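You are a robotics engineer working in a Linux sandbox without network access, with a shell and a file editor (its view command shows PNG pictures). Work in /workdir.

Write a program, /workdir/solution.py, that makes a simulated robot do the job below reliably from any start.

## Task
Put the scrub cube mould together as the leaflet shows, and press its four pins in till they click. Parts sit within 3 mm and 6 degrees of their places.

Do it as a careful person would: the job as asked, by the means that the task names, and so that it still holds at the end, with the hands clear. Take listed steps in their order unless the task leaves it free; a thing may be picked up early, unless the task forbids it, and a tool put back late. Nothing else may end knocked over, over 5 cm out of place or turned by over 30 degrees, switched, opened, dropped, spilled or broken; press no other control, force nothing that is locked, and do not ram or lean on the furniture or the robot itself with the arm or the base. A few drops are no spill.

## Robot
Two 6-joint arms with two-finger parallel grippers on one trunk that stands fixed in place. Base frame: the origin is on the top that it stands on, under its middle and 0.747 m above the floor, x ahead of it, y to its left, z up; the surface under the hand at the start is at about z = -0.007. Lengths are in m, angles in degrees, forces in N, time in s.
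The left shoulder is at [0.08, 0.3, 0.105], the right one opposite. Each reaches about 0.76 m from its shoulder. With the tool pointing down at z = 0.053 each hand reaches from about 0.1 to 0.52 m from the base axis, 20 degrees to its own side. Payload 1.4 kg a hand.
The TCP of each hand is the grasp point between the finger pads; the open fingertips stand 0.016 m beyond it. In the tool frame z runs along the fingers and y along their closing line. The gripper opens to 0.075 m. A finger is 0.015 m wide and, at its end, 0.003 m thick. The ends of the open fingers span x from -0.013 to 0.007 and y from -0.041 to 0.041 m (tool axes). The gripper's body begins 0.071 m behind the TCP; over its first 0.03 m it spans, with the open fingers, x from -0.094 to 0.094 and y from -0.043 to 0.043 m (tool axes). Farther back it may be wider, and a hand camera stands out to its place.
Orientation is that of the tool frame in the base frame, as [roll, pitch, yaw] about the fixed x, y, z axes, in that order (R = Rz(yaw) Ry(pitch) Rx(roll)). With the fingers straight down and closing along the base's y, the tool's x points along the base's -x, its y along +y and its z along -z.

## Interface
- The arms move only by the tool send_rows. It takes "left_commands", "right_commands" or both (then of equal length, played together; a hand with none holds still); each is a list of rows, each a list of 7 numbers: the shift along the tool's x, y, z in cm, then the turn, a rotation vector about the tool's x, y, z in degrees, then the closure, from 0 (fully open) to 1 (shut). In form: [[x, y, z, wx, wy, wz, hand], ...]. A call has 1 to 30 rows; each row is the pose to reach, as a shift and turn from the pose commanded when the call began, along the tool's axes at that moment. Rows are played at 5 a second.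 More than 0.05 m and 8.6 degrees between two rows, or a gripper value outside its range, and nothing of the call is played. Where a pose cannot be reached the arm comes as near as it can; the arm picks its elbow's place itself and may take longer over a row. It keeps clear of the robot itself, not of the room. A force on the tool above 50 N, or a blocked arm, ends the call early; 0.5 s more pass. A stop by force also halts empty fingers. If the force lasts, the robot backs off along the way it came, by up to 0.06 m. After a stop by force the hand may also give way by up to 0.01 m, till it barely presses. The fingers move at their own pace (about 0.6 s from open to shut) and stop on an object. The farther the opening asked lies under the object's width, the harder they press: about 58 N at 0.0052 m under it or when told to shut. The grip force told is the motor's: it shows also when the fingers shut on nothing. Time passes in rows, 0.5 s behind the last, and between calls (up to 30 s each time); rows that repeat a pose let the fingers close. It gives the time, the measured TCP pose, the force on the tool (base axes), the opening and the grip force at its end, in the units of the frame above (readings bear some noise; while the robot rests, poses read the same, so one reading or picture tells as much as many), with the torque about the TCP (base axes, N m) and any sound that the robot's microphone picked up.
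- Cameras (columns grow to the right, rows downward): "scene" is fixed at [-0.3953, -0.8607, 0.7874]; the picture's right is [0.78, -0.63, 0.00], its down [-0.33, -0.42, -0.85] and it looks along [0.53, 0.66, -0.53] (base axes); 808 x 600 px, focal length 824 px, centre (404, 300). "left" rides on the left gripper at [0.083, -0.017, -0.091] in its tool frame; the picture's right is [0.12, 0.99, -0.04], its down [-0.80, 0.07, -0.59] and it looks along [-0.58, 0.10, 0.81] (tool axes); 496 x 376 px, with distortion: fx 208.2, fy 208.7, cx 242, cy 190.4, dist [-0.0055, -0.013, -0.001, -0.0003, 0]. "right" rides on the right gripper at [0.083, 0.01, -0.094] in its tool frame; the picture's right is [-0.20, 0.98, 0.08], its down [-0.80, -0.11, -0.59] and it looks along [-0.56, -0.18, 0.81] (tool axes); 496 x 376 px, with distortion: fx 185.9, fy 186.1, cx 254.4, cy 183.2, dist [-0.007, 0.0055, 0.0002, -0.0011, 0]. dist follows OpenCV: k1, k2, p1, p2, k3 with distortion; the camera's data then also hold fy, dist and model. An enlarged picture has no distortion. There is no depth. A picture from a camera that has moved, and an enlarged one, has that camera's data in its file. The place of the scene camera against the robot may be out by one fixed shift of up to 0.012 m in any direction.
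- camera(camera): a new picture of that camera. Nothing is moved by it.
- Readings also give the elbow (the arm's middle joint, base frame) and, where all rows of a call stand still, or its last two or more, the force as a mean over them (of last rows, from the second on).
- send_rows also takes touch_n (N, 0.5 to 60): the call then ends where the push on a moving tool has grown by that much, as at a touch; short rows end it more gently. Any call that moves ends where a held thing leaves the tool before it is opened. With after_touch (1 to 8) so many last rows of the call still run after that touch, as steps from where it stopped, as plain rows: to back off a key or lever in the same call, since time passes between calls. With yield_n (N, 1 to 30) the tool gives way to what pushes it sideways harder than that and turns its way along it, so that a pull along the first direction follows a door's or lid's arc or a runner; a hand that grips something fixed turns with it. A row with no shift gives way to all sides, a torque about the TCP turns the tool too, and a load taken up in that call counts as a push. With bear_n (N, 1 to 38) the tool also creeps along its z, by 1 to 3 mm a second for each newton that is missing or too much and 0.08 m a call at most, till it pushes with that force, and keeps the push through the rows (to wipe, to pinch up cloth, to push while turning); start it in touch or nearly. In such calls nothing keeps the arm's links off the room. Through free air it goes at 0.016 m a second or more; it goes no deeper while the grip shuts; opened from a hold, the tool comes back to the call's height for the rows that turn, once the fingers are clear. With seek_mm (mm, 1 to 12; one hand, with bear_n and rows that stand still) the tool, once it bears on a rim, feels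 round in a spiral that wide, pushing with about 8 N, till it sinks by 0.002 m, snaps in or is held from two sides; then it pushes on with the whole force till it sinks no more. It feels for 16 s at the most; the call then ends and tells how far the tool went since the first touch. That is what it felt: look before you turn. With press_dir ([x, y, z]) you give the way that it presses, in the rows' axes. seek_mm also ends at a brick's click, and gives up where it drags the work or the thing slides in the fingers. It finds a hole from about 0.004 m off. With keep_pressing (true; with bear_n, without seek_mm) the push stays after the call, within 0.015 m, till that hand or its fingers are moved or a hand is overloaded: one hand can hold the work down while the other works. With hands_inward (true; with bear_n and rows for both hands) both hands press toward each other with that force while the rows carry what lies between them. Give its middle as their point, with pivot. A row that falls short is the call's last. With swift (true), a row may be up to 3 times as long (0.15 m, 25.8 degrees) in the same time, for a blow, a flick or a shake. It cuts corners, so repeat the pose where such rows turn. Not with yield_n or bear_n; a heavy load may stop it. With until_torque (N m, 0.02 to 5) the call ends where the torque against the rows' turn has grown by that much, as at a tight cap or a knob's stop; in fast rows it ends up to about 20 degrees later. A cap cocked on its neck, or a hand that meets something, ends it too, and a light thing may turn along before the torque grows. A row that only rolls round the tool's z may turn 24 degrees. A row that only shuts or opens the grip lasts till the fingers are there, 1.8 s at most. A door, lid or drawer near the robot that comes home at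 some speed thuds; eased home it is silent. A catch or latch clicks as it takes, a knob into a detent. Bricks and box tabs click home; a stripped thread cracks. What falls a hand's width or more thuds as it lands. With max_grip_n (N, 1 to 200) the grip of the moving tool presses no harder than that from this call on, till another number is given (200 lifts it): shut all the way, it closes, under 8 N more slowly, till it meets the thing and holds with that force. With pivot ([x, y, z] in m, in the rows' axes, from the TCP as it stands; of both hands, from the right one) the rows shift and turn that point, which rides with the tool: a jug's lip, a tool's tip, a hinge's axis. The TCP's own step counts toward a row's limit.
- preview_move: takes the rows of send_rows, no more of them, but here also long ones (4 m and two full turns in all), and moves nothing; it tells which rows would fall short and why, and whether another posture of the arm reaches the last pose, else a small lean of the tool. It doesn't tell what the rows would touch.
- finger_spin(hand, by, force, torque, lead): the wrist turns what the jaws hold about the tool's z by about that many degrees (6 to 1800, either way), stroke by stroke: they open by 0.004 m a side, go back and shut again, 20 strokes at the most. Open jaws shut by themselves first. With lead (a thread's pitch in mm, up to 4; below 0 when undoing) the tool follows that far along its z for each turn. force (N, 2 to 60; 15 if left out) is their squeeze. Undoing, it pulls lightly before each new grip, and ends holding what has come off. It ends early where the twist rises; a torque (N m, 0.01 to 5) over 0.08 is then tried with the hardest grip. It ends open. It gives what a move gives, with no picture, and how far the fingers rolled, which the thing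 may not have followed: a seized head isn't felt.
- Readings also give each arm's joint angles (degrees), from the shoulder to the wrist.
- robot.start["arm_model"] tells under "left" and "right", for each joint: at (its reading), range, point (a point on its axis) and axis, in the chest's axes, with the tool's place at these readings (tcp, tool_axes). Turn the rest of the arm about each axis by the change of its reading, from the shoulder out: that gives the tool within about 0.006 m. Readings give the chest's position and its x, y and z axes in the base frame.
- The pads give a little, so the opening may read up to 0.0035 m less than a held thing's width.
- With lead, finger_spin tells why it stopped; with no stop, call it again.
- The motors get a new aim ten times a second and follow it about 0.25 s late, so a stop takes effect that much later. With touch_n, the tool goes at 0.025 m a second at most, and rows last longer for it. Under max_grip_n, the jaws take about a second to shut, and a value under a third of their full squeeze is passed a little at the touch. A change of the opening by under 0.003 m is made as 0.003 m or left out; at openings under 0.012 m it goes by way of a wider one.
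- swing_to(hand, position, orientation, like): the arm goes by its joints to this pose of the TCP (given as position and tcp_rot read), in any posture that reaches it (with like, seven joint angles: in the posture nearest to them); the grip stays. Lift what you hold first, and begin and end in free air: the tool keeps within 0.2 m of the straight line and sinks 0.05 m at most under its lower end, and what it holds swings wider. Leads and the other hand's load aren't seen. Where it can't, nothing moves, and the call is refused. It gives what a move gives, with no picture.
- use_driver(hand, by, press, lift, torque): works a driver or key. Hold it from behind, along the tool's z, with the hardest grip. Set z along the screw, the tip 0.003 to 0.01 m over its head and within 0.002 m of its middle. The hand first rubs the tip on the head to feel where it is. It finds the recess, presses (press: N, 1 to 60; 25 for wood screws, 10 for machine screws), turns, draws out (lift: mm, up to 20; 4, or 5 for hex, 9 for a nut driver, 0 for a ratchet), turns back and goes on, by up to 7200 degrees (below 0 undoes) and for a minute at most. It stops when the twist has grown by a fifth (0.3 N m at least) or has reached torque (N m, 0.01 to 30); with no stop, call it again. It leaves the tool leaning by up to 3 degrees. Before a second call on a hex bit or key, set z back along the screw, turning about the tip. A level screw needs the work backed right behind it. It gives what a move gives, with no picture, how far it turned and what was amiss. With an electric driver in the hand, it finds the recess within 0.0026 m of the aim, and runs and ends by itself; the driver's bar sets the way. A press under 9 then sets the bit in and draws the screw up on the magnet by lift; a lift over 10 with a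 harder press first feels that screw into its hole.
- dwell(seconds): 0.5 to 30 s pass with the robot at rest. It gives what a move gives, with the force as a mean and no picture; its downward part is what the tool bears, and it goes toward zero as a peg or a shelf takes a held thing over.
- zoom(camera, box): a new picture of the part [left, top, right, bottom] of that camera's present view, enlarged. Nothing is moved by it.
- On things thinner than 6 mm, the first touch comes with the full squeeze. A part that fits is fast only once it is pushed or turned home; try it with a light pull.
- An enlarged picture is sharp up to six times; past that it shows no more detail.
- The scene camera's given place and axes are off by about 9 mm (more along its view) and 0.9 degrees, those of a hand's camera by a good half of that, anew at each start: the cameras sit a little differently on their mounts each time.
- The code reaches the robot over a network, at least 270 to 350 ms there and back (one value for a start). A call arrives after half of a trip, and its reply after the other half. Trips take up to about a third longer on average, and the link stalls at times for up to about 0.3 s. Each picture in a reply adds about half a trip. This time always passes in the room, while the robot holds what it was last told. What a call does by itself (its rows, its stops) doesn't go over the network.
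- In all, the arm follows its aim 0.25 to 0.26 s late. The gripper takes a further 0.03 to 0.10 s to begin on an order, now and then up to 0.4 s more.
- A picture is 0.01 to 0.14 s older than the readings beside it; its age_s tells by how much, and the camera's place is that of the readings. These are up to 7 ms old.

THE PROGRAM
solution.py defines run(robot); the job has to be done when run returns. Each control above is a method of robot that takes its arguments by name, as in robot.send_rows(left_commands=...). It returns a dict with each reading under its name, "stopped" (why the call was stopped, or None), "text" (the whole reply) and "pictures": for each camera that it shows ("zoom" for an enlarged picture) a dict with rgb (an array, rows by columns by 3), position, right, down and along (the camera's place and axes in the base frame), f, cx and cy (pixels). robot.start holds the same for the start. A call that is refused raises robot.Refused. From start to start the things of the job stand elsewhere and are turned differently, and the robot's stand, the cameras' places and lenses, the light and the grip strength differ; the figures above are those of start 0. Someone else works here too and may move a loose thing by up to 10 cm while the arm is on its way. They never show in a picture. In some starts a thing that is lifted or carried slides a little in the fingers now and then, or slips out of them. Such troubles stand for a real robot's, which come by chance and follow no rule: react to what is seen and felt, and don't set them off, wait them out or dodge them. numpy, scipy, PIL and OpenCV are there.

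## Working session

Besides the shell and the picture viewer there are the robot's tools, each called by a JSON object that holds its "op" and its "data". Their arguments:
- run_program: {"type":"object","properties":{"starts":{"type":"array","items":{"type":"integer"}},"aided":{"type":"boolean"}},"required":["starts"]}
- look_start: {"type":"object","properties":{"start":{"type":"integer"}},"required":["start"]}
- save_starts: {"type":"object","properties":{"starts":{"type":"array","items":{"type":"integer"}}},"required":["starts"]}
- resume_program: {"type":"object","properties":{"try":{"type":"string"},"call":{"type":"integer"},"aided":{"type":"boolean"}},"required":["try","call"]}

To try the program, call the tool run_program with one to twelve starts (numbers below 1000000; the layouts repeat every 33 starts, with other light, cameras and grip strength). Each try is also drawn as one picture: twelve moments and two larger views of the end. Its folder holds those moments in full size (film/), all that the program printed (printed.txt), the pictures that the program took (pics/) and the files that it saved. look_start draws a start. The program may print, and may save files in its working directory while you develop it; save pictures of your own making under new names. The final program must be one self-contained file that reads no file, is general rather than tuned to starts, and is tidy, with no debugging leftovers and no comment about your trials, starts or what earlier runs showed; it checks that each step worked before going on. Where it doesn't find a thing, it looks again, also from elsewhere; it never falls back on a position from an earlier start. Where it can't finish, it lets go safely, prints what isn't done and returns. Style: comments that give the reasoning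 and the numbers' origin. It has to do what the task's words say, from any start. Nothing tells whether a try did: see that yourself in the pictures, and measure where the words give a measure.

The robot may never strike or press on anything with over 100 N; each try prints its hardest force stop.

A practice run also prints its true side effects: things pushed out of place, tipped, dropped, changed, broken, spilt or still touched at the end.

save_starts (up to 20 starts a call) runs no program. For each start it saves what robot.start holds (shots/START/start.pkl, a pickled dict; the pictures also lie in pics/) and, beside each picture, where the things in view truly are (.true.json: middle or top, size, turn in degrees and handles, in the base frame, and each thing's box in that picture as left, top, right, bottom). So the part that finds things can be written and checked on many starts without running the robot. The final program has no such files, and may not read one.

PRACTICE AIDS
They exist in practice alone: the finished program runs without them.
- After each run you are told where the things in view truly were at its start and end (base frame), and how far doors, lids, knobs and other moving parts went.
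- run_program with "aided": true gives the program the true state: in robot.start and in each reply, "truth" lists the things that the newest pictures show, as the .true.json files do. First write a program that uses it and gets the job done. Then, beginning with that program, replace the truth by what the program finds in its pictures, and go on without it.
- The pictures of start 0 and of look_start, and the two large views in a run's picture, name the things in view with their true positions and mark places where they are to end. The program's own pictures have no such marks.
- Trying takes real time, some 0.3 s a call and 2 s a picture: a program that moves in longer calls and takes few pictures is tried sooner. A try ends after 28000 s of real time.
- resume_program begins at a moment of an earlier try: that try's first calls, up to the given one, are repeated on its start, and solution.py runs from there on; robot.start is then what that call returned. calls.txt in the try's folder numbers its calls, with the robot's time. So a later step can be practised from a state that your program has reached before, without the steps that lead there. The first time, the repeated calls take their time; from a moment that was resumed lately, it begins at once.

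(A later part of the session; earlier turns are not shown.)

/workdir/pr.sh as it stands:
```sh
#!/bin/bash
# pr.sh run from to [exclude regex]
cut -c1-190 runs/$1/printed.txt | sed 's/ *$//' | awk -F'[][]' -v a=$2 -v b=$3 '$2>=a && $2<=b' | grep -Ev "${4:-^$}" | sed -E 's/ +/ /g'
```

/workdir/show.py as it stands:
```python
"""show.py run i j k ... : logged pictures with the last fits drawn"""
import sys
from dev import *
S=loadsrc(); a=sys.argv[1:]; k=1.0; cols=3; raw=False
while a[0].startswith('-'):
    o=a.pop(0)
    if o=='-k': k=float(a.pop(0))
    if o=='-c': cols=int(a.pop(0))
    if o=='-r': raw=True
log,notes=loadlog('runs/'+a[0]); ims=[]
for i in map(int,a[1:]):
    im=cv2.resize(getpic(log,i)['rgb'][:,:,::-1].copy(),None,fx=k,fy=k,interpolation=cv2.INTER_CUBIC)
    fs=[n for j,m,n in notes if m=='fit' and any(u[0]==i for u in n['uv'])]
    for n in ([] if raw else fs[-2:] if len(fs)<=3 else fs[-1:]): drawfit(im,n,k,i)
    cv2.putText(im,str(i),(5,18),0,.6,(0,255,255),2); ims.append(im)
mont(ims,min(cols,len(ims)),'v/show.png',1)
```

```bash
cd /workdir && for s in 1 2 4 6 10 13 20 27; do echo == $s; grep -h "rises" runs/018_start$s/printed.txt | cut -c1-80 | tr '\n' ';'; echo; done
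```

```text
== 1
[82] rises side wall [-0.18 -0.65] 0.81;[104] rises side wall [ 0.22 -0.11] 0.83;[132] rises long divider [0.37 8.7 ] 0.88;[156] rises long divider [0.53 8.91] 0.90;[180] rises long divider [0.54 9.06] 0.91;
== 2
[109] rises side wall [ 0.03 -0.36] 0.81;[140] rises side wall [-0.35 -0.5 ] 0.82;[169] rises long divider [-0.58 -0.56] 0.92;[212] rises long divider [-0.82 -0.16] 0.87;[255] rises end wall [0.56 0.79] 0.78;[292] rises end wall [0.65 0.52] 0.83;[320] rises cross divider [-0.57 -0.75] 0.92;[349] rises cross divider [-0.36 -0.47] 0.80;[380] rises cross divider [ 0.06 -0.13] 0.75;[468] rises pin [-9.06] 0.85;
== 4
[93] rises side wall [-0.01 -0.27] 0.83;[121] rises side wall [-1.09 -0.76] 0.83;[147] rises long divider [-0.49 -0.28] 0.89;[174] rises long divider [ 0.   -0.15] 0.86;[212] rises end wall [0.61 1.23] 0.79;[241] rises end wall [0.88 0.79] 0.85;[269] rises cross divider [ 0.1  -0.69] 0.88;[303] rises cross divider [-0.48 -0.41] 0.74;[333] rises cross divider [ 0.08 -0.36] 0.70;[399] rises pin [-9.4] 0.95;[439] rises pin [-9.29] 0.93;
== 6
[80] rises side wall [ 0.01 -0.53] 0.83;[109] rises side wall [-0.01  0.12] 0.87;[137] rises long divider [ 0.13 -0.55] 0.93;[170] rises long divider [-0.2  -0.63] 0.91;[199] rises end wall [0.56 0.68] 0.83;[226] rises end wall [0.45 0.4 ] 0.84;[249] rises cross divider [ 0.1  -0.37] 0.88;[273] rises cross divider [0.2  0.21] 0.89;[299] rises cross divider [0.09 0.26] 0.91;[416] rises pin [-8.71] 0.94;[528] rises pin [3.15] 0.41;[552] rises pin [-0.42] 0.24;[576] rises pin [-13.22] 0.26;
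== 10
[80] rises side wall [-0.23  0.11] 0.88;[107] rises side wall [-0.18 -0.23] 0.85;[129] rises long divider [-0.57 -0.14] 0.91;[152] rises long divider [-0.45 -0.2 ] 0.87;[189] rises end wall [0.32 0.9 ] 0.79;[221] rises end wall [-0.19  0.28] 0.78;[247] rises cross divider [0.06 0.26] 0.81;[270] rises cross divider [-0.2   0.19] 0.88;[299] rises cross divider [-0.09 -0.5 ] 0.72;[362] rises pin [-7.9] 0.85;[403] rises pin [-9.35] 0.83;[448] rises pin [-8.83] 0.94;
== 13
[80] rises side wall [ 0.03 -0.01] 0.90;[110] rises side wall [-0.28 -0.32] 0.82;[155] rises long divider [ 0.36 -0.53] 0.90;[181] rises long divider [-0.16 -0.32] 0.86;[214] rises end wall [0.67 0.41] 0.75;[239] rises end wall [0.21 0.95] 0.84;[264] rises cross divider [-0.56 -0.  ] 0.90;[289] rises cross divider [-0.41  0.32] 0.91;[315] rises cross divider [0.03 0.22] 0.90;[384] rises pin [-1.28] 0.89;[402] rises pin [-2.02] 0.80;[426] rises pin [-8.22] 0.92;[584] rises pin [-9.07] 0.87;[648] rises pin [-8.37] 0.94;
== 20
[78] rises side wall [-0.44 -0.01] 0.84;[100] rises side wall [-0.21 -0.04] 0.87;[127] rises long divider [-0.39 -0.25] 0.95;[151] rises long divider [-0.16 -0.21] 0.91;[185] rises end wall [0.78 0.77] 0.81;[210] rises end wall [0.76 0.93] 0.85;[239] rises cross divider [-0.34 -0.47] 0.91;[274] rises cross divider [0.18 0.21] 0.90;[302] rises cross divider [ 0.37 -0.08] 0.88;[372] rises pin [-9.45] 0.95;[419] rises pin [-9.06] 0.87;[504] rises pin [-9.61] 0.91;
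== 27
[81] rises side wall [-0.25 -0.5 ] 0.83;[107] rises side wall [ 0.07 -0.17] 0.85;[132] rises long divider [ 0.45 -0.49] 0.87;[155] rises long divider [-0.28 -0.31] 0.87;[196] rises end wall [0.56 0.8 ] 0.78;[224] rises end wall [0.87 0.48] 0.82;[245] rises cross divider [-0.19 -0.38] 0.88;[274] rises cross divider [-0.35 -0.08] 0.83;[303] rises cross divider [-0.    0.31] 0.91;[380] rises pin [-9.35] 0.87;[430] rises pin [-9.42] 0.91;[491] rises pin [-8.34] 0.90;
```

```bash
cd /workdir && ./pr.sh 018_start2 381 640 "steer|mould \[|push " | cut -c1-170
```

```text
[387] pin [235.47 274.98 6.44] [ 0.1 0.99 -0.01] share 0.61 [0. 0.] miss 1.1
[392] pin [206.91 232.83 39.98] [-0.05 0.08 1. ] share 0.62 [ 0.02 -0.02] miss 0.7
[405] pin [310.44 535.18 0.02] [ 1. -0.04 -0.03] share 0.89 [0.78 0. ] miss 0.0
[410] pin [198.27 518.32 0.02] [-1. 0.02 -0.01] share 0.94 [0. 0.77] miss 0.1
[410] MOVE pin left -0.8 [206.91 232.83 39.98] lean 10 w 19 [0. 0.] [85.73 90.87 36.59]
[412] refit [-0.89 0.18 -1.74 5.17 3.37 -3.66] 0.80
[414] refit [-0.24 -0.07 -0.99 -0.01 0.32 -1. ] 0.72
[417] gripped 17.3 [-0.28 -0.02 0.06 -0.24 -0.35 -0.08]
[419] held [-0.32 0.33 -0.88 0.06 -0.04 0.03] 0.71
[419] DELIVER -0.2
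[422] held [ 0.09 0.33 -0.16 0.07 0.43 0.03] 0.74
[425] held [ 0.05 0.29 -0.14 0.11 -0.02 0.04] 0.79
[428] held [ 0.03 0.28 -0.04 0.11 0. 0.04] 0.79
[431] held [-0.07 0.33 0.16 0.09 -0.02 0.03] 0.82
[434] held [ 0.07 0.31 -0.1 0.09 -0.05 0.03] 0.81
[437] held [ 0.01 0.27 -0.05 0.1 0.01 0.03] 0.80
[440] held [ 0.24 0.19 -0.33 -0.04 -0.1 -0.02] 0.87
[440] at [ 0.06 -0.55 1.08] [ 1.2 -3. 3.6]
[468] rises pin [-9.06] 0.85
[468] MOVE pin left -19.6 [198.27 518.32 0.02] lean 62 w 19 [0. 0.] [-85.73 90.87 36.59]
[472] refit [ 0.89 0.36 0.14 -0. 0.16 0.98] 0.04
[472] SETBACK the pin isn't where it was
[478] plate cross divider [281.42 52.29 8.84] 178.8 score 1.00 share 0.96
[478] plate cross divider [280.48 10.15 8.25] 178.6 score 1.00 share 0.65
[478] plate cross divider [281.87 93.61 7.85] 178.6 score 0.82 share 0.73
[485] pin [236.01 276.86 8.19] [ 0.04 0.25 -0.97] share 0.29 [-0.01 0.01] miss 0.4
[485] pin [235.32 272.97 0.65] [-0.12 -0.99 0.12] share 0.53 [0. 0.] miss 0.4
[497] pin [310.16 536.01 0.02] [ 1. -0.04 -0.03] share 0.91 [0.77 0. ] miss 0.0
[517] MOVE pin left -11.7 [310.16 536.01 0.02] lean 90 w 19 [0. 0.] [-267.74 74.27 1.08]
[521] refit [ 0.39 -0.3 -0.45 0.19 -0.82 -0.28] 0.84
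[523] refit [ 0.84 -0.86 0.56 0.77 -0.19 0.03] 0.86
[527] gripped 17.5 [ 0.35 -0.49 -0.6 -0.14 -0.11 -0.4 ]
[529] held [ 1.05 0.36 -0.69 -0.03 0.4 0.38] 0.81
[529] DELIVER -inf
[529] LAY -7.3 [284.72 319.23 7.02] [0.52 0.85 0. ]
[531] held [-0.1 0.25 0.08 -0.02 0.19 0.24] 0.77
[533] laid [-0.79 -0.23 -1.87] [-0.9 -0.4 3.5]
[536] MOVE pin left -11.4 [284.72 319.23 7.02] lean 66 w 19 [0. 0.] [ 85.73 -90.87 36.59]
[538] refit [ 0.14 -1.38 -3.44 1.93 -0.59 -0.23] 0.85
[540] refit [ 0.07 -0.23 -1.64 1.58 -0.47 -0.48] 0.84
[545] gripped 17.5 [-1.07 0.18 3.26 -0.3 0.44 0.02]
[547] held [ 1.11 0.41 -0.97 -0.08 4.34 0.14] 0.80
[547] DELIVER -34.5
[547] LAY -8.3 [361.78 317.29 7.02] [-0.48 0.88 0. ]
[549] held [ 0.4 0.24 -0.66 -0.05 0.43 0.12] 0.87
[551] laid [ 2.44 -0.39 -1.76] [0.3 0.1 2.3]
[554] MOVE pin left -11.4 [361.78 317.29 7.02] lean 66 w 19 [0. 0.] [ 85.73 -90.87 36.59]
[556] refit [-0.77 -1.73 -1.47 1.08 0.86 -0.41] 0.79
[558] refit [ 0.04 -1.49 -2.41 -2. -1.49 0.42] 0.84
[562] gripped 20.7 [ 1.66 0.39 2.38 -0.07 -0.52 0.13]
[563] SETBACK the fingers haven't closed on the pin as they should
[568] plate cross divider [280.34 10.24 8.08] 178.6 score 1.00 share 0.72
[568] plate cross divider [276.95 52.94 8.69] 178.6 score 1.00 share 0.89
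[568] plate cross divider [281.41 94.04 7.69] 178.6 score 0.83 share 0.77
[575] pin [366.55 315.97 4.21] [ 0.63 -0.78 0.02] share 0.65 [0. 0.] miss 0.5
[579] pin [235.24 272.71 5.21] [-0.12 -0.99 -0.01] share 0.71 [0. 0.] miss 1.2
[603] MOVE pin left -12.6 [366.55 315.97 4.21] lean 90 w 19 [0. 0.] [-267.5 74.45 0.33]
[608] refit [-1.32 -1.39 -0.35 -0.35 -0.42 0.24] 0.57
[610] refit [ 1.2 -1.49 -1.28 -0.32 -0.89 -0.53] 0.60
[614] gripped 17.1 [ 0.22 -0.5 -0.27 0.1 0.02 -0.02]
[616] held [-0.38 0.6 -0.56 -0.06 -0.11 -0.12] 0.45
[616] DELIVER -inf
[616] LAY -6.8 [284.27 301.43 7.02] [ 0.48 -0.88 0. ]
[618] held None 0.45
[618] SETBACK the pin can't be made out between the fingers
[626] plate cross divider [280.22 53.72 8.94] -0.8 score 1.00 share 0.99
[626] plate cross divider [281. 95.7 8.55] -1.0 score 1.00 share 0.63
[626] plate cross divider [279.95 12.34 8.17] 178.9 score 0.89 share 0.71
[627] held None 0.40
[627] SETBACK the pin can't be made out between the fingers
[631] plate cross divider [280.32 53.85 8.62] -0.8 score 1.00 share 0.98
[631] plate cross divider [281.08 96.01 7.9 ] -0.9 score 0.98 share 0.64
[631] plate cross divider [279.78 12.45 7.58] -1.0 score 0.84 share 0.72
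[632] held None 0.42
[632] SETBACK the pin can't be made out between the fingers
```

```bash
cd /workdir && cat tr.py; python3 tr.py 018_start2 pin 2>&1 | head -60; python3 show.py -k 0.6 -c 4 018_start2 386 387 405 410 472 558 574 575 608 610 616 618
```

```text
"""tr.py run [name] [from to]: changes of the true poses, by call"""
import sys
from dev import *
log,notes=loadlog('runs/'+sys.argv[1]); name=sys.argv[2] if len(sys.argv)>2 else ''
a,b=(int(sys.argv[3]),int(sys.argv[4])) if len(sys.argv)>4 else (0,9999)
seen=set()
for i,l in enumerate(log):
    for t in l[2].get('truth',[]):
        k=(t['name'],tuple(t['centre']),t['tilt'])
        if name in t['name'] and k not in seen:
            seen.add(k)
            if a<=i<=b: print(i,t['name'],t['centre'],'yaw',t['yaw'],'tilt',t['tilt'],t['foot_top_z'])
0 locking pin [0.211, 0.517, 0.005] yaw -90.0 tilt 90 [-0.008, 0.018]
0 locking pin [0.303, 0.533, 0.005] yaw -92.0 tilt 90 [-0.008, 0.018]
0 locking pin [0.229, 0.285, 0.01] yaw 171.0 tilt 90 [-0.001, 0.02]
0 locking pin [0.204, 0.233, 0.031] yaw -91.0 tilt 0 [0.005, 0.057]
177 locking pin [0.236, 0.284, 0.01] yaw -7.0 tilt 90 [-0.003, 0.023]
177 locking pin [0.205, 0.233, 0.031] yaw -91.0 tilt 0 [0.005, 0.057]
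418 locking pin [0.205, 0.233, 0.081] yaw -91.0 tilt 1 [0.054, 0.107]
420 locking pin [0.366, -0.033, 0.089] yaw 171.0 tilt 0 [0.063, 0.116]
423 locking pin [0.365, -0.032, 0.054] yaw 170.0 tilt 1 [0.027, 0.08]
426 locking pin [0.366, -0.032, 0.054] yaw 170.0 tilt 0 [0.028, 0.08]
429 locking pin [0.368, -0.034, 0.057] yaw 170.0 tilt 0 [0.031, 0.083]
432 locking pin [0.369, -0.034, 0.057] yaw 170.0 tilt 1 [0.031, 0.083]
433 locking pin [0.368, -0.034, 0.056] yaw 170.0 tilt 0 [0.03, 0.082]
435 locking pin [0.368, -0.033, 0.053] yaw 170.0 tilt 0 [0.027, 0.08]
438 locking pin [0.368, -0.033, 0.041] yaw 170.0 tilt 0 [0.014, 0.067]
460 locking pin [0.368, -0.033, 0.04] yaw 170.0 tilt 2 [0.014, 0.067]
461 locking pin [0.368, -0.033, 0.037] yaw 170.0 tilt 1 [0.011, 0.063]
462 locking pin [0.368, -0.033, 0.036] yaw 170.0 tilt 0 [0.01, 0.063]
463 locking pin [0.368, -0.033, 0.035] yaw 170.0 tilt 0 [0.009, 0.062]
464 locking pin [0.367, -0.033, 0.031] yaw 170.0 tilt 2 [0.004, 0.057]
465 locking pin [0.367, -0.033, 0.031] yaw 170.0 tilt 1 [0.005, 0.057]
471 locking pin [0.112, 0.553, 0.005] yaw -101.0 tilt 90 [-0.006, 0.016]
528 locking pin [0.302, 0.533, 0.052] yaw -93.0 tilt 90 [0.039, 0.065]
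530 locking pin [0.278, 0.311, 0.061] yaw -31.0 tilt 90 [0.048, 0.074]
532 locking pin [0.28, 0.31, 0.019] yaw -31.0 tilt 90 [0.006, 0.033]
533 locking pin [0.279, 0.309, 0.01] yaw -31.0 tilt 90 [-0.003, 0.023]
535 locking pin [0.284, 0.307, 0.01] yaw -31.0 tilt 90 [-0.001, 0.02]
536 locking pin [0.282, 0.308, 0.01] yaw -31.0 tilt 90 [-0.002, 0.022]
545 locking pin [0.28, 0.308, 0.01] yaw -32.0 tilt 90 [-0.003, 0.023]
545 locking pin [0.237, 0.283, 0.01] yaw -8.0 tilt 90 [-0.003, 0.022]
546 locking pin [0.28, 0.308, 0.053] yaw -32.0 tilt 90 [0.04, 0.067]
547 locking pin [0.28, 0.308, 0.054] yaw -32.0 tilt 90 [0.04, 0.067]
548 locking pin [0.365, 0.304, 0.06] yaw 28.0 tilt 90 [0.047, 0.073]
550 locking pin [0.368, 0.306, 0.022] yaw 29.0 tilt 90 [0.009, 0.035]
551 locking pin [0.37, 0.307, 0.011] yaw 29.0 tilt 90 [-0.002, 0.024]
553 locking pin [0.366, 0.305, 0.01] yaw 29.0 tilt 90 [-0.001, 0.02]
562 locking pin [0.371, 0.306, 0.01] yaw 39.0 tilt 90 [-0.003, 0.022]
562 locking pin [0.236, 0.28, 0.01] yaw -7.0 tilt 90 [-0.003, 0.022]
614 locking pin [0.372, 0.306, 0.01] yaw 39.0 tilt 90 [-0.003, 0.022]
615 locking pin [0.37, 0.305, 0.057] yaw 39.0 tilt 90 [0.044, 0.07]
617 locking pin [0.289, 0.293, 0.061] yaw 26.0 tilt 88 [0.047, 0.075]
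620 locking pin [0.287, 0.293, 0.109] yaw 26.0 tilt 88 [0.095, 0.123]
622 locking pin [0.128, 0.541, 0.217] yaw -164.0 tilt 116 [0.194, 0.24]Traceback (most recent call last):
  File "/workdir/show.py", line 12, in <module>
    im=cv2.resize(getpic(log,i)['rgb'][:,:,::-1].copy(),None,fx=k,fy=k,interpolation=cv2.INTER_CUBIC)
                  ~~~~~~^^^^^^^
  File "/workdir/dev.py", line 15, in getpic
    return dec(list(log[i][2]['pictures'].values())[0])
               ~~~~~~~~~~~~~~~~~~~~~~~~~~~~~~~~~~~~^^^
IndexError: list index out of range
```

View /workdir/v/show.png

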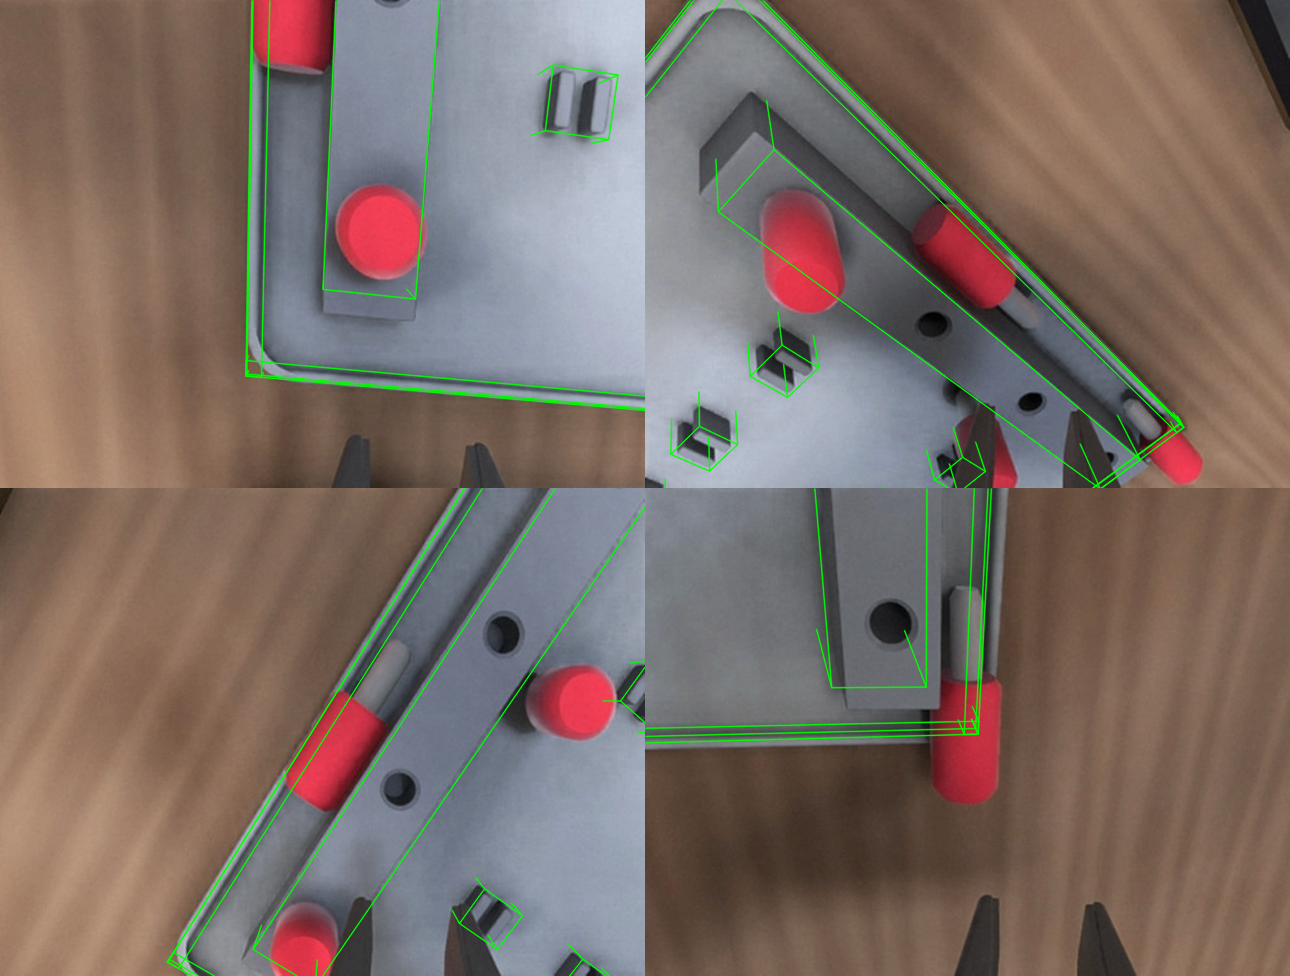

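```bash
cd /workdir && sed -i 's/^for i in map(int,a\[1:\]):/for i in map(int,a[1:]):\n    while not log[i][2].get("pictures"): i-=1/' show.py && python3 show.py -k 0.45 -c 4 018_start2 384 387 405 410 472 558 573 575 608 610 616 618
```

```text
(no output)
```

View /workdir/v/show.png

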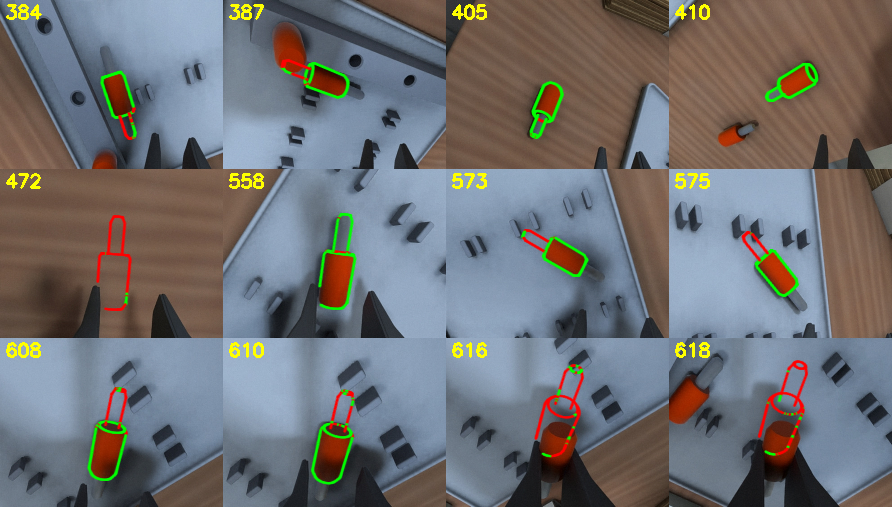

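```bash
cd /workdir && ./pr.sh 018_start4 400 490 "steer|push |plate cross" | cut -c1-150; echo; ./pr.sh 018_start6 300 580 "steer|mould \[|held \[|plate cross" | cut -c1-150 | awk '!/push/ || /snap|push 4 |push 48/'
```

```text
[403] refit [ 0.95 0.22 -0.49 0.03 -0.64 1.42] 0.81
[405] refit [-0.02 0.25 0.71 0.24 -0.02 -1.71] 0.81
[407] gripped 17.3 [ 0.55 -0.05 -0.6 -0.22 0.1 1.58]
[409] held [-0.95 0.23 0.78 0.13 0.27 0.01] 0.87
[409] DELIVER -0.0
[412] held [ 0.5 0.11 -0.49 0.2 -0.08 0. ] 0.82
[412] mould [ 0.79 0.44 2.51 0.05 -0.16 -0.52] 0.87
[415] held [-0.34 0.17 0.35 0.21 0.17 0.01] 0.83
[415] mould [-0.87 1.71 0.54 0.08 -0. 0.21] 0.88
[418] held [-0.05 0.17 0.06 0.19 -0.09 0.01] 0.86
[418] mould [ 0.04 -0.03 0.19 0.03 -0.02 0. ] 0.88
[421] held [ 0.68 0. -0.87 0. -0.35 0. ] 0.88
[421] mould [ 0.62 -0.06 -0.4 -0.03 -0.11 -0.09] 0.87
[421] at [ 0.68 -0.53 0.21] [-3. 1.8 1.3]
[427] mould [ 1.35 -0.51 0.91 0.52 0.41 -0.08] 0.85
[429] mould [0.04 0.36 0.59 0.08 0.05 0.1 ] 0.87
[439] mould [-1.8 -0.44 -2.1 -0.14 0.27 0.18] 0.78
[439] rises pin [-9.29] 0.93
[439] MOVE pin left -15.9 [261.04 480.57 0.53] lean 62 w 18 [0. 0.] [ 85.14 -90.24 36.34]
[442] refit [-0.94 -3.14 0.64 -0.21 -0.28 -0.61] 0.84
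[444] refit [-0.22 -0.48 0.17 0.17 0.04 -0.19] 0.83
[447] gripped 17.0 [-0.32 -0.68 2.28 -0.44 0.09 -0.09]
[449] held [ 0.41 0.35 1.78 -0.07 -1.75 0.16] 0.73
[449] DELIVER -0.9
[453] held [ 0.8 0.22 -0.54 -0.09 -1.96 0.24] 0.74
[453] mould [-0.09 -1.01 3.11 0.32 -0.1 -0.06] 0.52
[453] SETBACK the mould isn't where it was
[460] find mould [-1.15 1.8 -2.41 0.05 0.23 0.14] [0.85 0.29 0.09 0.07 0.29 0.43 0.85]
[461] held [-0.07 0.36 0.16 -0.14 0.23 0.38] 0.79
[461] DELIVER -1.4
[467] held [ 0.41 0.21 -0.56 -0.07 -0.36 0.15] 0.76
[467] mould [ 0.37 0.11 3.25 1.86 -0.25 -0.42] 0.41
[467] SETBACK the mould isn't where it was
[474] find mould [-0.08 0.34 -0.14 -0. -0.03 0.07] [0.87 0.29 0.09 0.05 0.29 0.44 0.87]
[475] held [-0.38 0.36 0.49 -0.14 0.8 0.39] 0.77
[475] DELIVER -1.4
[481] held [ 0.45 0.17 -0.56 -0.03 -0.68 0.05] 0.74
[481] mould [ 0.64 0.16 3.87 1.64 0.13 -0.53] 0.40
[481] SETBACK the mould isn't where it was

[308] pin [130.11 355.1 1.98] [ 0.25 0.95 -0.16] share 0.59 [0.07 0. ] miss 0.7
[313] pin [186.97 223.5 4.8 ] [ 0.14 -0.99 0.01] share 0.88 [0.32 0.02] miss 0.1
[317] pin [118.82 213.29 4.99] [-0.99 -0.03 -0.16] share 0.88 [0.17 0. ] miss 0.0
[325] pin [171.74 161.94 34.87] [-0. -0.01 1. ] share 0.77 [ 0.01 -0.01] miss 0.1
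[325] MOVE pin right -1.0 [171.74 161.94 34.87] lean 20 w 17 [0. 0.] [77.97 82.65 33.28]
[331] refit [ 7.58 4.16 1.83 5.6 -4.64 2.3 ] 0.46
[331] SETBACK the pin isn't where it was
[344] pin [130.18 355.18 1.98] [ 0.25 0.95 -0.16] share 0.63 [0.07 0. ] miss 0.4
[349] pin [187.1 223.22 4.58] [ 0.14 -0.99 0.01] share 0.89 [0.34 0.02] miss 0.2
[353] pin [118.71 213.38 5.08] [-0.99 -0.03 -0.16] share 0.86 [0.18 0. ] miss 0.0
[361] pin [172.23 162.21 35.52] [-0.01 -0.03 1. ] share 0.79 [ 0.01 -0.01] miss 0.2
[361] MOVE pin right -1.1 [172.23 162.21 35.52] lean 0 w 17 [0. 0.] [77.97 82.65 33.28]
[367] refit [ 4.4 5.1 4.4 -0.9 0.94 8.1 ] 0.86
[369] refit [ 2.21 -0.28 1.71 0.02 0.39 1.35] 0.81
[372] gripped 15.5 [-0.57 0.3 0.62 -0.19 -0.37 -0.4 ]
[374] DELIVER -0.0
[393] at [ 0.18 -0.56 3.19] [3.7 1.4 5.3]
[406] push 4 [1.07 0.87 0.44] [3.3 2. 7.4] None
[412] push 28 [ -0.01 -0.42 -14.55] [ 4.4 2.1 24.6] snap
[416] rises pin [-8.71] 0.94
[416] MOVE pin left -17.4 [118.71 213.38 5.08] lean 90 w 17 [0. 0.] [-178.71 65.16 -1.02]
[420] refit [ 0.48 -0.58 -0.23 -0.36 -1.27 -0.42] 0.96
[422] refit [ 0.58 -0.33 0.01 0.6 0.07 0.29] 0.92
[424] gripped 15.6 [-0.49 0.23 -0.4 -0.71 0.03 -0.27]
[426] DELIVER -inf
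[426] LAY -12.7 [308.03 169.58 8.35] [-0.94 -0.35 0. ]
[430] laid [ 0.76 -0.26 -2.25] [ 0.4 -0.3 0.6]
[433] MOVE pin left -12.9 [308.03 169.58 8.35] lean 58 w 17 [0. 0.] [-77.97 -82.65 33.28]
[436] refit [ 0.49 -2.98 -0.42 0.96 0.2 -0.55] 0.87
[438] refit [ 0.28 -0.8 -0.87 1.63 0.43 -0.11] 0.84
[443] gripped 15.699999999999998 [ 3.97 -1.97 4.85 0.14 -1.31 -0.28]
[445] DELIVER -0.9
[467] at [ 3.52 -1.14 10.17] [-1.2 3.5 6.7]
[489] at [ 5.15 -3.26 10.26] [-1.8 2.4 6.4]
[511] at [10.64 -7.14 1.88] [ 0.7 -1.5 1. ]
[523] push 4 [ -3.63 3.55 -10.5 ] [-2.3 2.7 -0.3] None
[528] rises pin [3.15] 0.41
[528] SETBACK the pin isn't to be seen in its place
[546] push 4 [ 1.68 1.8 -8.15] [-2.4 2.7 0.7] None
[552] rises pin [-0.42] 0.24
[552] SETBACK the pin isn't to be seen in its place
[570] push 4 [ 0.83 2.55 -8.97] [ 1. -2.3 1. ] None
[576] rises pin [-13.22] 0.26
[576] SETBACK the pin isn't to be seen in its place
```

```bash
cd /workdir && python3 show.py -k 0.6 -c 3 018_start4 452 466 453 && cp v/show.png v/a.png && python3 show.py -k 0.6 -c 3 018_start6 331 448 463 466 467 488 510 511 528 && python3 -c "
import cv2,numpy as np
a=cv2.imread('v/a.png');b=cv2.imread('v/show.png');cv2.imwrite('v/show.png',np.vstack([a,b]))"; ./pr.sh 018_start6 433 512 "held \[" | cut -c1-120; python3 tr.py 018_start6 pin 440 520
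```

```text
[433] MOVE pin left -12.9 [308.03 169.58 8.35] lean 58 w 17 [0. 0.] [-77.97 -82.65 33.28]
[436] refit [ 0.49 -2.98 -0.42 0.96 0.2 -0.55] 0.87
[438] refit [ 0.28 -0.8 -0.87 1.63 0.43 -0.11] 0.84
[438] steer [0.36 1.34 2.41]
[439] steer [-0.3 0.79 -1.44]
[440] steer [ 4. -2.76 6.13]
[441] steer [ 4.26 -2.11 5.82]
[443] gripped 15.699999999999998 [ 3.97 -1.97 4.85 0.14 -1.31 -0.28]
[445] DELIVER -0.9
[449] mould [ 2.41 3.81 0.39 -0.07 -0. 0.26] 0.82
[452] mould [ 0.77 0.87 0.55 0.15 -0.09 0.14] 0.74
[452] steer [-0.78 2.79 1.26]
[455] mould [ 0.43 -0.88 0.15 -0.04 0.02 -0.13] 0.73
[455] steer [-0.3 1.65 -2.23]
[458] mould [-0.11 0.11 -0.07 0. -0.06 -0.02] 0.74
[458] steer [ 0.39 -1.14 0.52]
[461] mould [ 0.27 -0.18 0.04 -0.03 0.07 -0.06] 0.72
[461] steer [ 0.69 -1.4 1.02]
[464] mould [ 0.18 0.09 -0.2 -0.07 0.01 -0.05] 0.73
[464] steer [ 0.18 -0.26 -0.15]
[467] mould [ 4.14 3.24 -1.37 -0.12 0.43 1.59] 0.83
[467] at [ 3.52 -1.14 10.17] [-1.2 3.5 6.7]
[470] mould [ 0.1 1.21 1.45 -0.02 -0.3 0.45] 0.88
[473] mould [ 0.68 0.29 0.25 0.32 -0.22 -0.02] 0.72
[473] steer [0.55 1.96 1.1 ]
[476] mould [ 0.45 -0.57 0.11 0.1 -0.04 -0. ] 0.68
[476] steer [ 0.6 2.62 -1.29]
[479] mould [-0.78 1.12 0.27 -0.01 -0.04 0.16] 0.70
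[479] steer [-1.01 -1.65 0.66]
[482] mould [ 0. 0.12 -0.28 -0.04 0.02 -0.01] 0.71
[482] steer [-1.22 -1.95 2.07]
[485] mould [ 0.5 0.23 -0.46 -0.05 0.04 -0.03] 0.70
[485] steer [-1.33 0.9 -0.76]
[489] mould [ 4.74 3.87 -0.48 -0.13 0.29 1.27] 0.64
[489] at [ 5.15 -3.26 10.26] [-1.8 2.4 6.4]
[492] mould [ 1.34 1.1 0.88 -0.24 0.01 0.95] 0.88
[495] mould [ 0.38 0.94 -0.49 0.14 -0.19 0.01] 0.72
[495] steer [-1.05 1.33 2.64]
[498] mould [ 0.21 -0.52 0.49 0.19 -0.11 0.1 ] 0.72
[498] steer [ 0.22 1.9 -0.28]
[501] mould [ 0.5 -1.04 -0.17 -0.02 0.02 -0.21] 0.70
[501] steer [ 1.12 1.08 -0.34]
[504] mould [ 0.06 -0.14 -0.01 0.06 -0.05 0.07] 0.70
[504] steer [ 1. 1.14 -0.27]
[507] mould [ 0.1 0.11 0.19 0.07 -0.03 0.1 ] 0.71
[507] steer [-1.71 0.75 -0.88]
[511] mould [ 0.48 0.33 -1.01 -0.34 0.38 -0.33] 0.84
[511] at [10.64 -7.14 1.88] [ 0.7 -1.5 1. ]
443 locking pin [0.323, 0.167, 0.007] yaw -71.0 tilt 90 [-0.004, 0.017]
444 locking pin [0.319, 0.169, 0.048] yaw -67.0 tilt 89 [0.037, 0.059]
446 locking pin [0.195, 0.065, 0.105] yaw 112.0 tilt 12 [0.08, 0.13]
447 locking pin [0.174, 0.057, 0.082] yaw 120.0 tilt 1 [0.058, 0.106]
450 locking pin [0.177, 0.055, 0.048] yaw 120.0 tilt 1 [0.024, 0.072]
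453 locking pin [0.178, 0.054, 0.045] yaw 121.0 tilt 1 [0.021, 0.069]
456 locking pin [0.178, 0.051, 0.047] yaw 121.0 tilt 2 [0.023, 0.072]
459 locking pin [0.178, 0.051, 0.048] yaw 121.0 tilt 2 [0.024, 0.072]
462 locking pin [0.178, 0.052, 0.047] yaw 121.0 tilt 2 [0.023, 0.071]
465 locking pin [0.181, 0.044, 0.044] yaw 121.0 tilt 5 [0.02, 0.069]
465 locking pin [0.361, -0.088, 0.026] yaw 75.0 tilt 0 [0.002, 0.05]
468 locking pin [0.181, 0.047, 0.045] yaw 121.0 tilt 4 [0.02, 0.069]
469 locking pin [0.181, 0.047, 0.046] yaw 121.0 tilt 4 [0.021, 0.07]
471 locking pin [0.181, 0.046, 0.048] yaw 122.0 tilt 1 [0.024, 0.072]
474 locking pin [0.181, 0.047, 0.045] yaw 123.0 tilt 1 [0.021, 0.069]
477 locking pin [0.179, 0.043, 0.047] yaw 123.0 tilt 1 [0.023, 0.071]
478 locking pin [0.179, 0.043, 0.047] yaw 123.0 tilt 2 [0.023, 0.072]
480 locking pin [0.179, 0.043, 0.049] yaw 123.0 tilt 2 [0.025, 0.073]
483 locking pin [0.179, 0.045, 0.046] yaw 123.0 tilt 2 [0.022, 0.07]
486 locking pin [0.18, 0.046, 0.046] yaw 123.0 tilt 2 [0.022, 0.07]
487 locking pin [0.185, 0.034, 0.044] yaw 123.0 tilt 6 [0.02, 0.069]
487 locking pin [0.37, -0.091, 0.026] yaw 77.0 tilt 0 [0.002, 0.05]
490 locking pin [0.184, 0.036, 0.047] yaw 123.0 tilt 5 [0.022, 0.071]
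493 locking pin [0.185, 0.035, 0.05] yaw 125.0 tilt 1 [0.026, 0.074]
496 locking pin [0.186, 0.035, 0.047] yaw 125.0 tilt 1 [0.023, 0.071]
499 locking pin [0.187, 0.034, 0.047] yaw 126.0 tilt 1 [0.023, 0.071]
505 locking pin [0.185, 0.033, 0.046] yaw 125.0 tilt 1 [0.022, 0.07]
508 locking pin [0.185, 0.031, 0.048] yaw 125.0 tilt 2 [0.024, 0.072]
509 locking pin [0.187, 0.024, 0.036] yaw 126.0 tilt 4 [0.011, 0.06]
509 locking pin [0.371, -0.091, 0.026] yaw 77.0 tilt 0 [0.002, 0.05]
512 locking pin [0.186, 0.024, 0.035] yaw 125.0 tilt 4 [0.011, 0.059]
513 locking pin [0.106, 0.067, 0.005] yaw 50.0 tilt 93 [-0.006, 0.017]
514 locking pin [0.095, 0.074, 0.002] yaw 61.0 tilt 90 [-0.009, 0.013]
```

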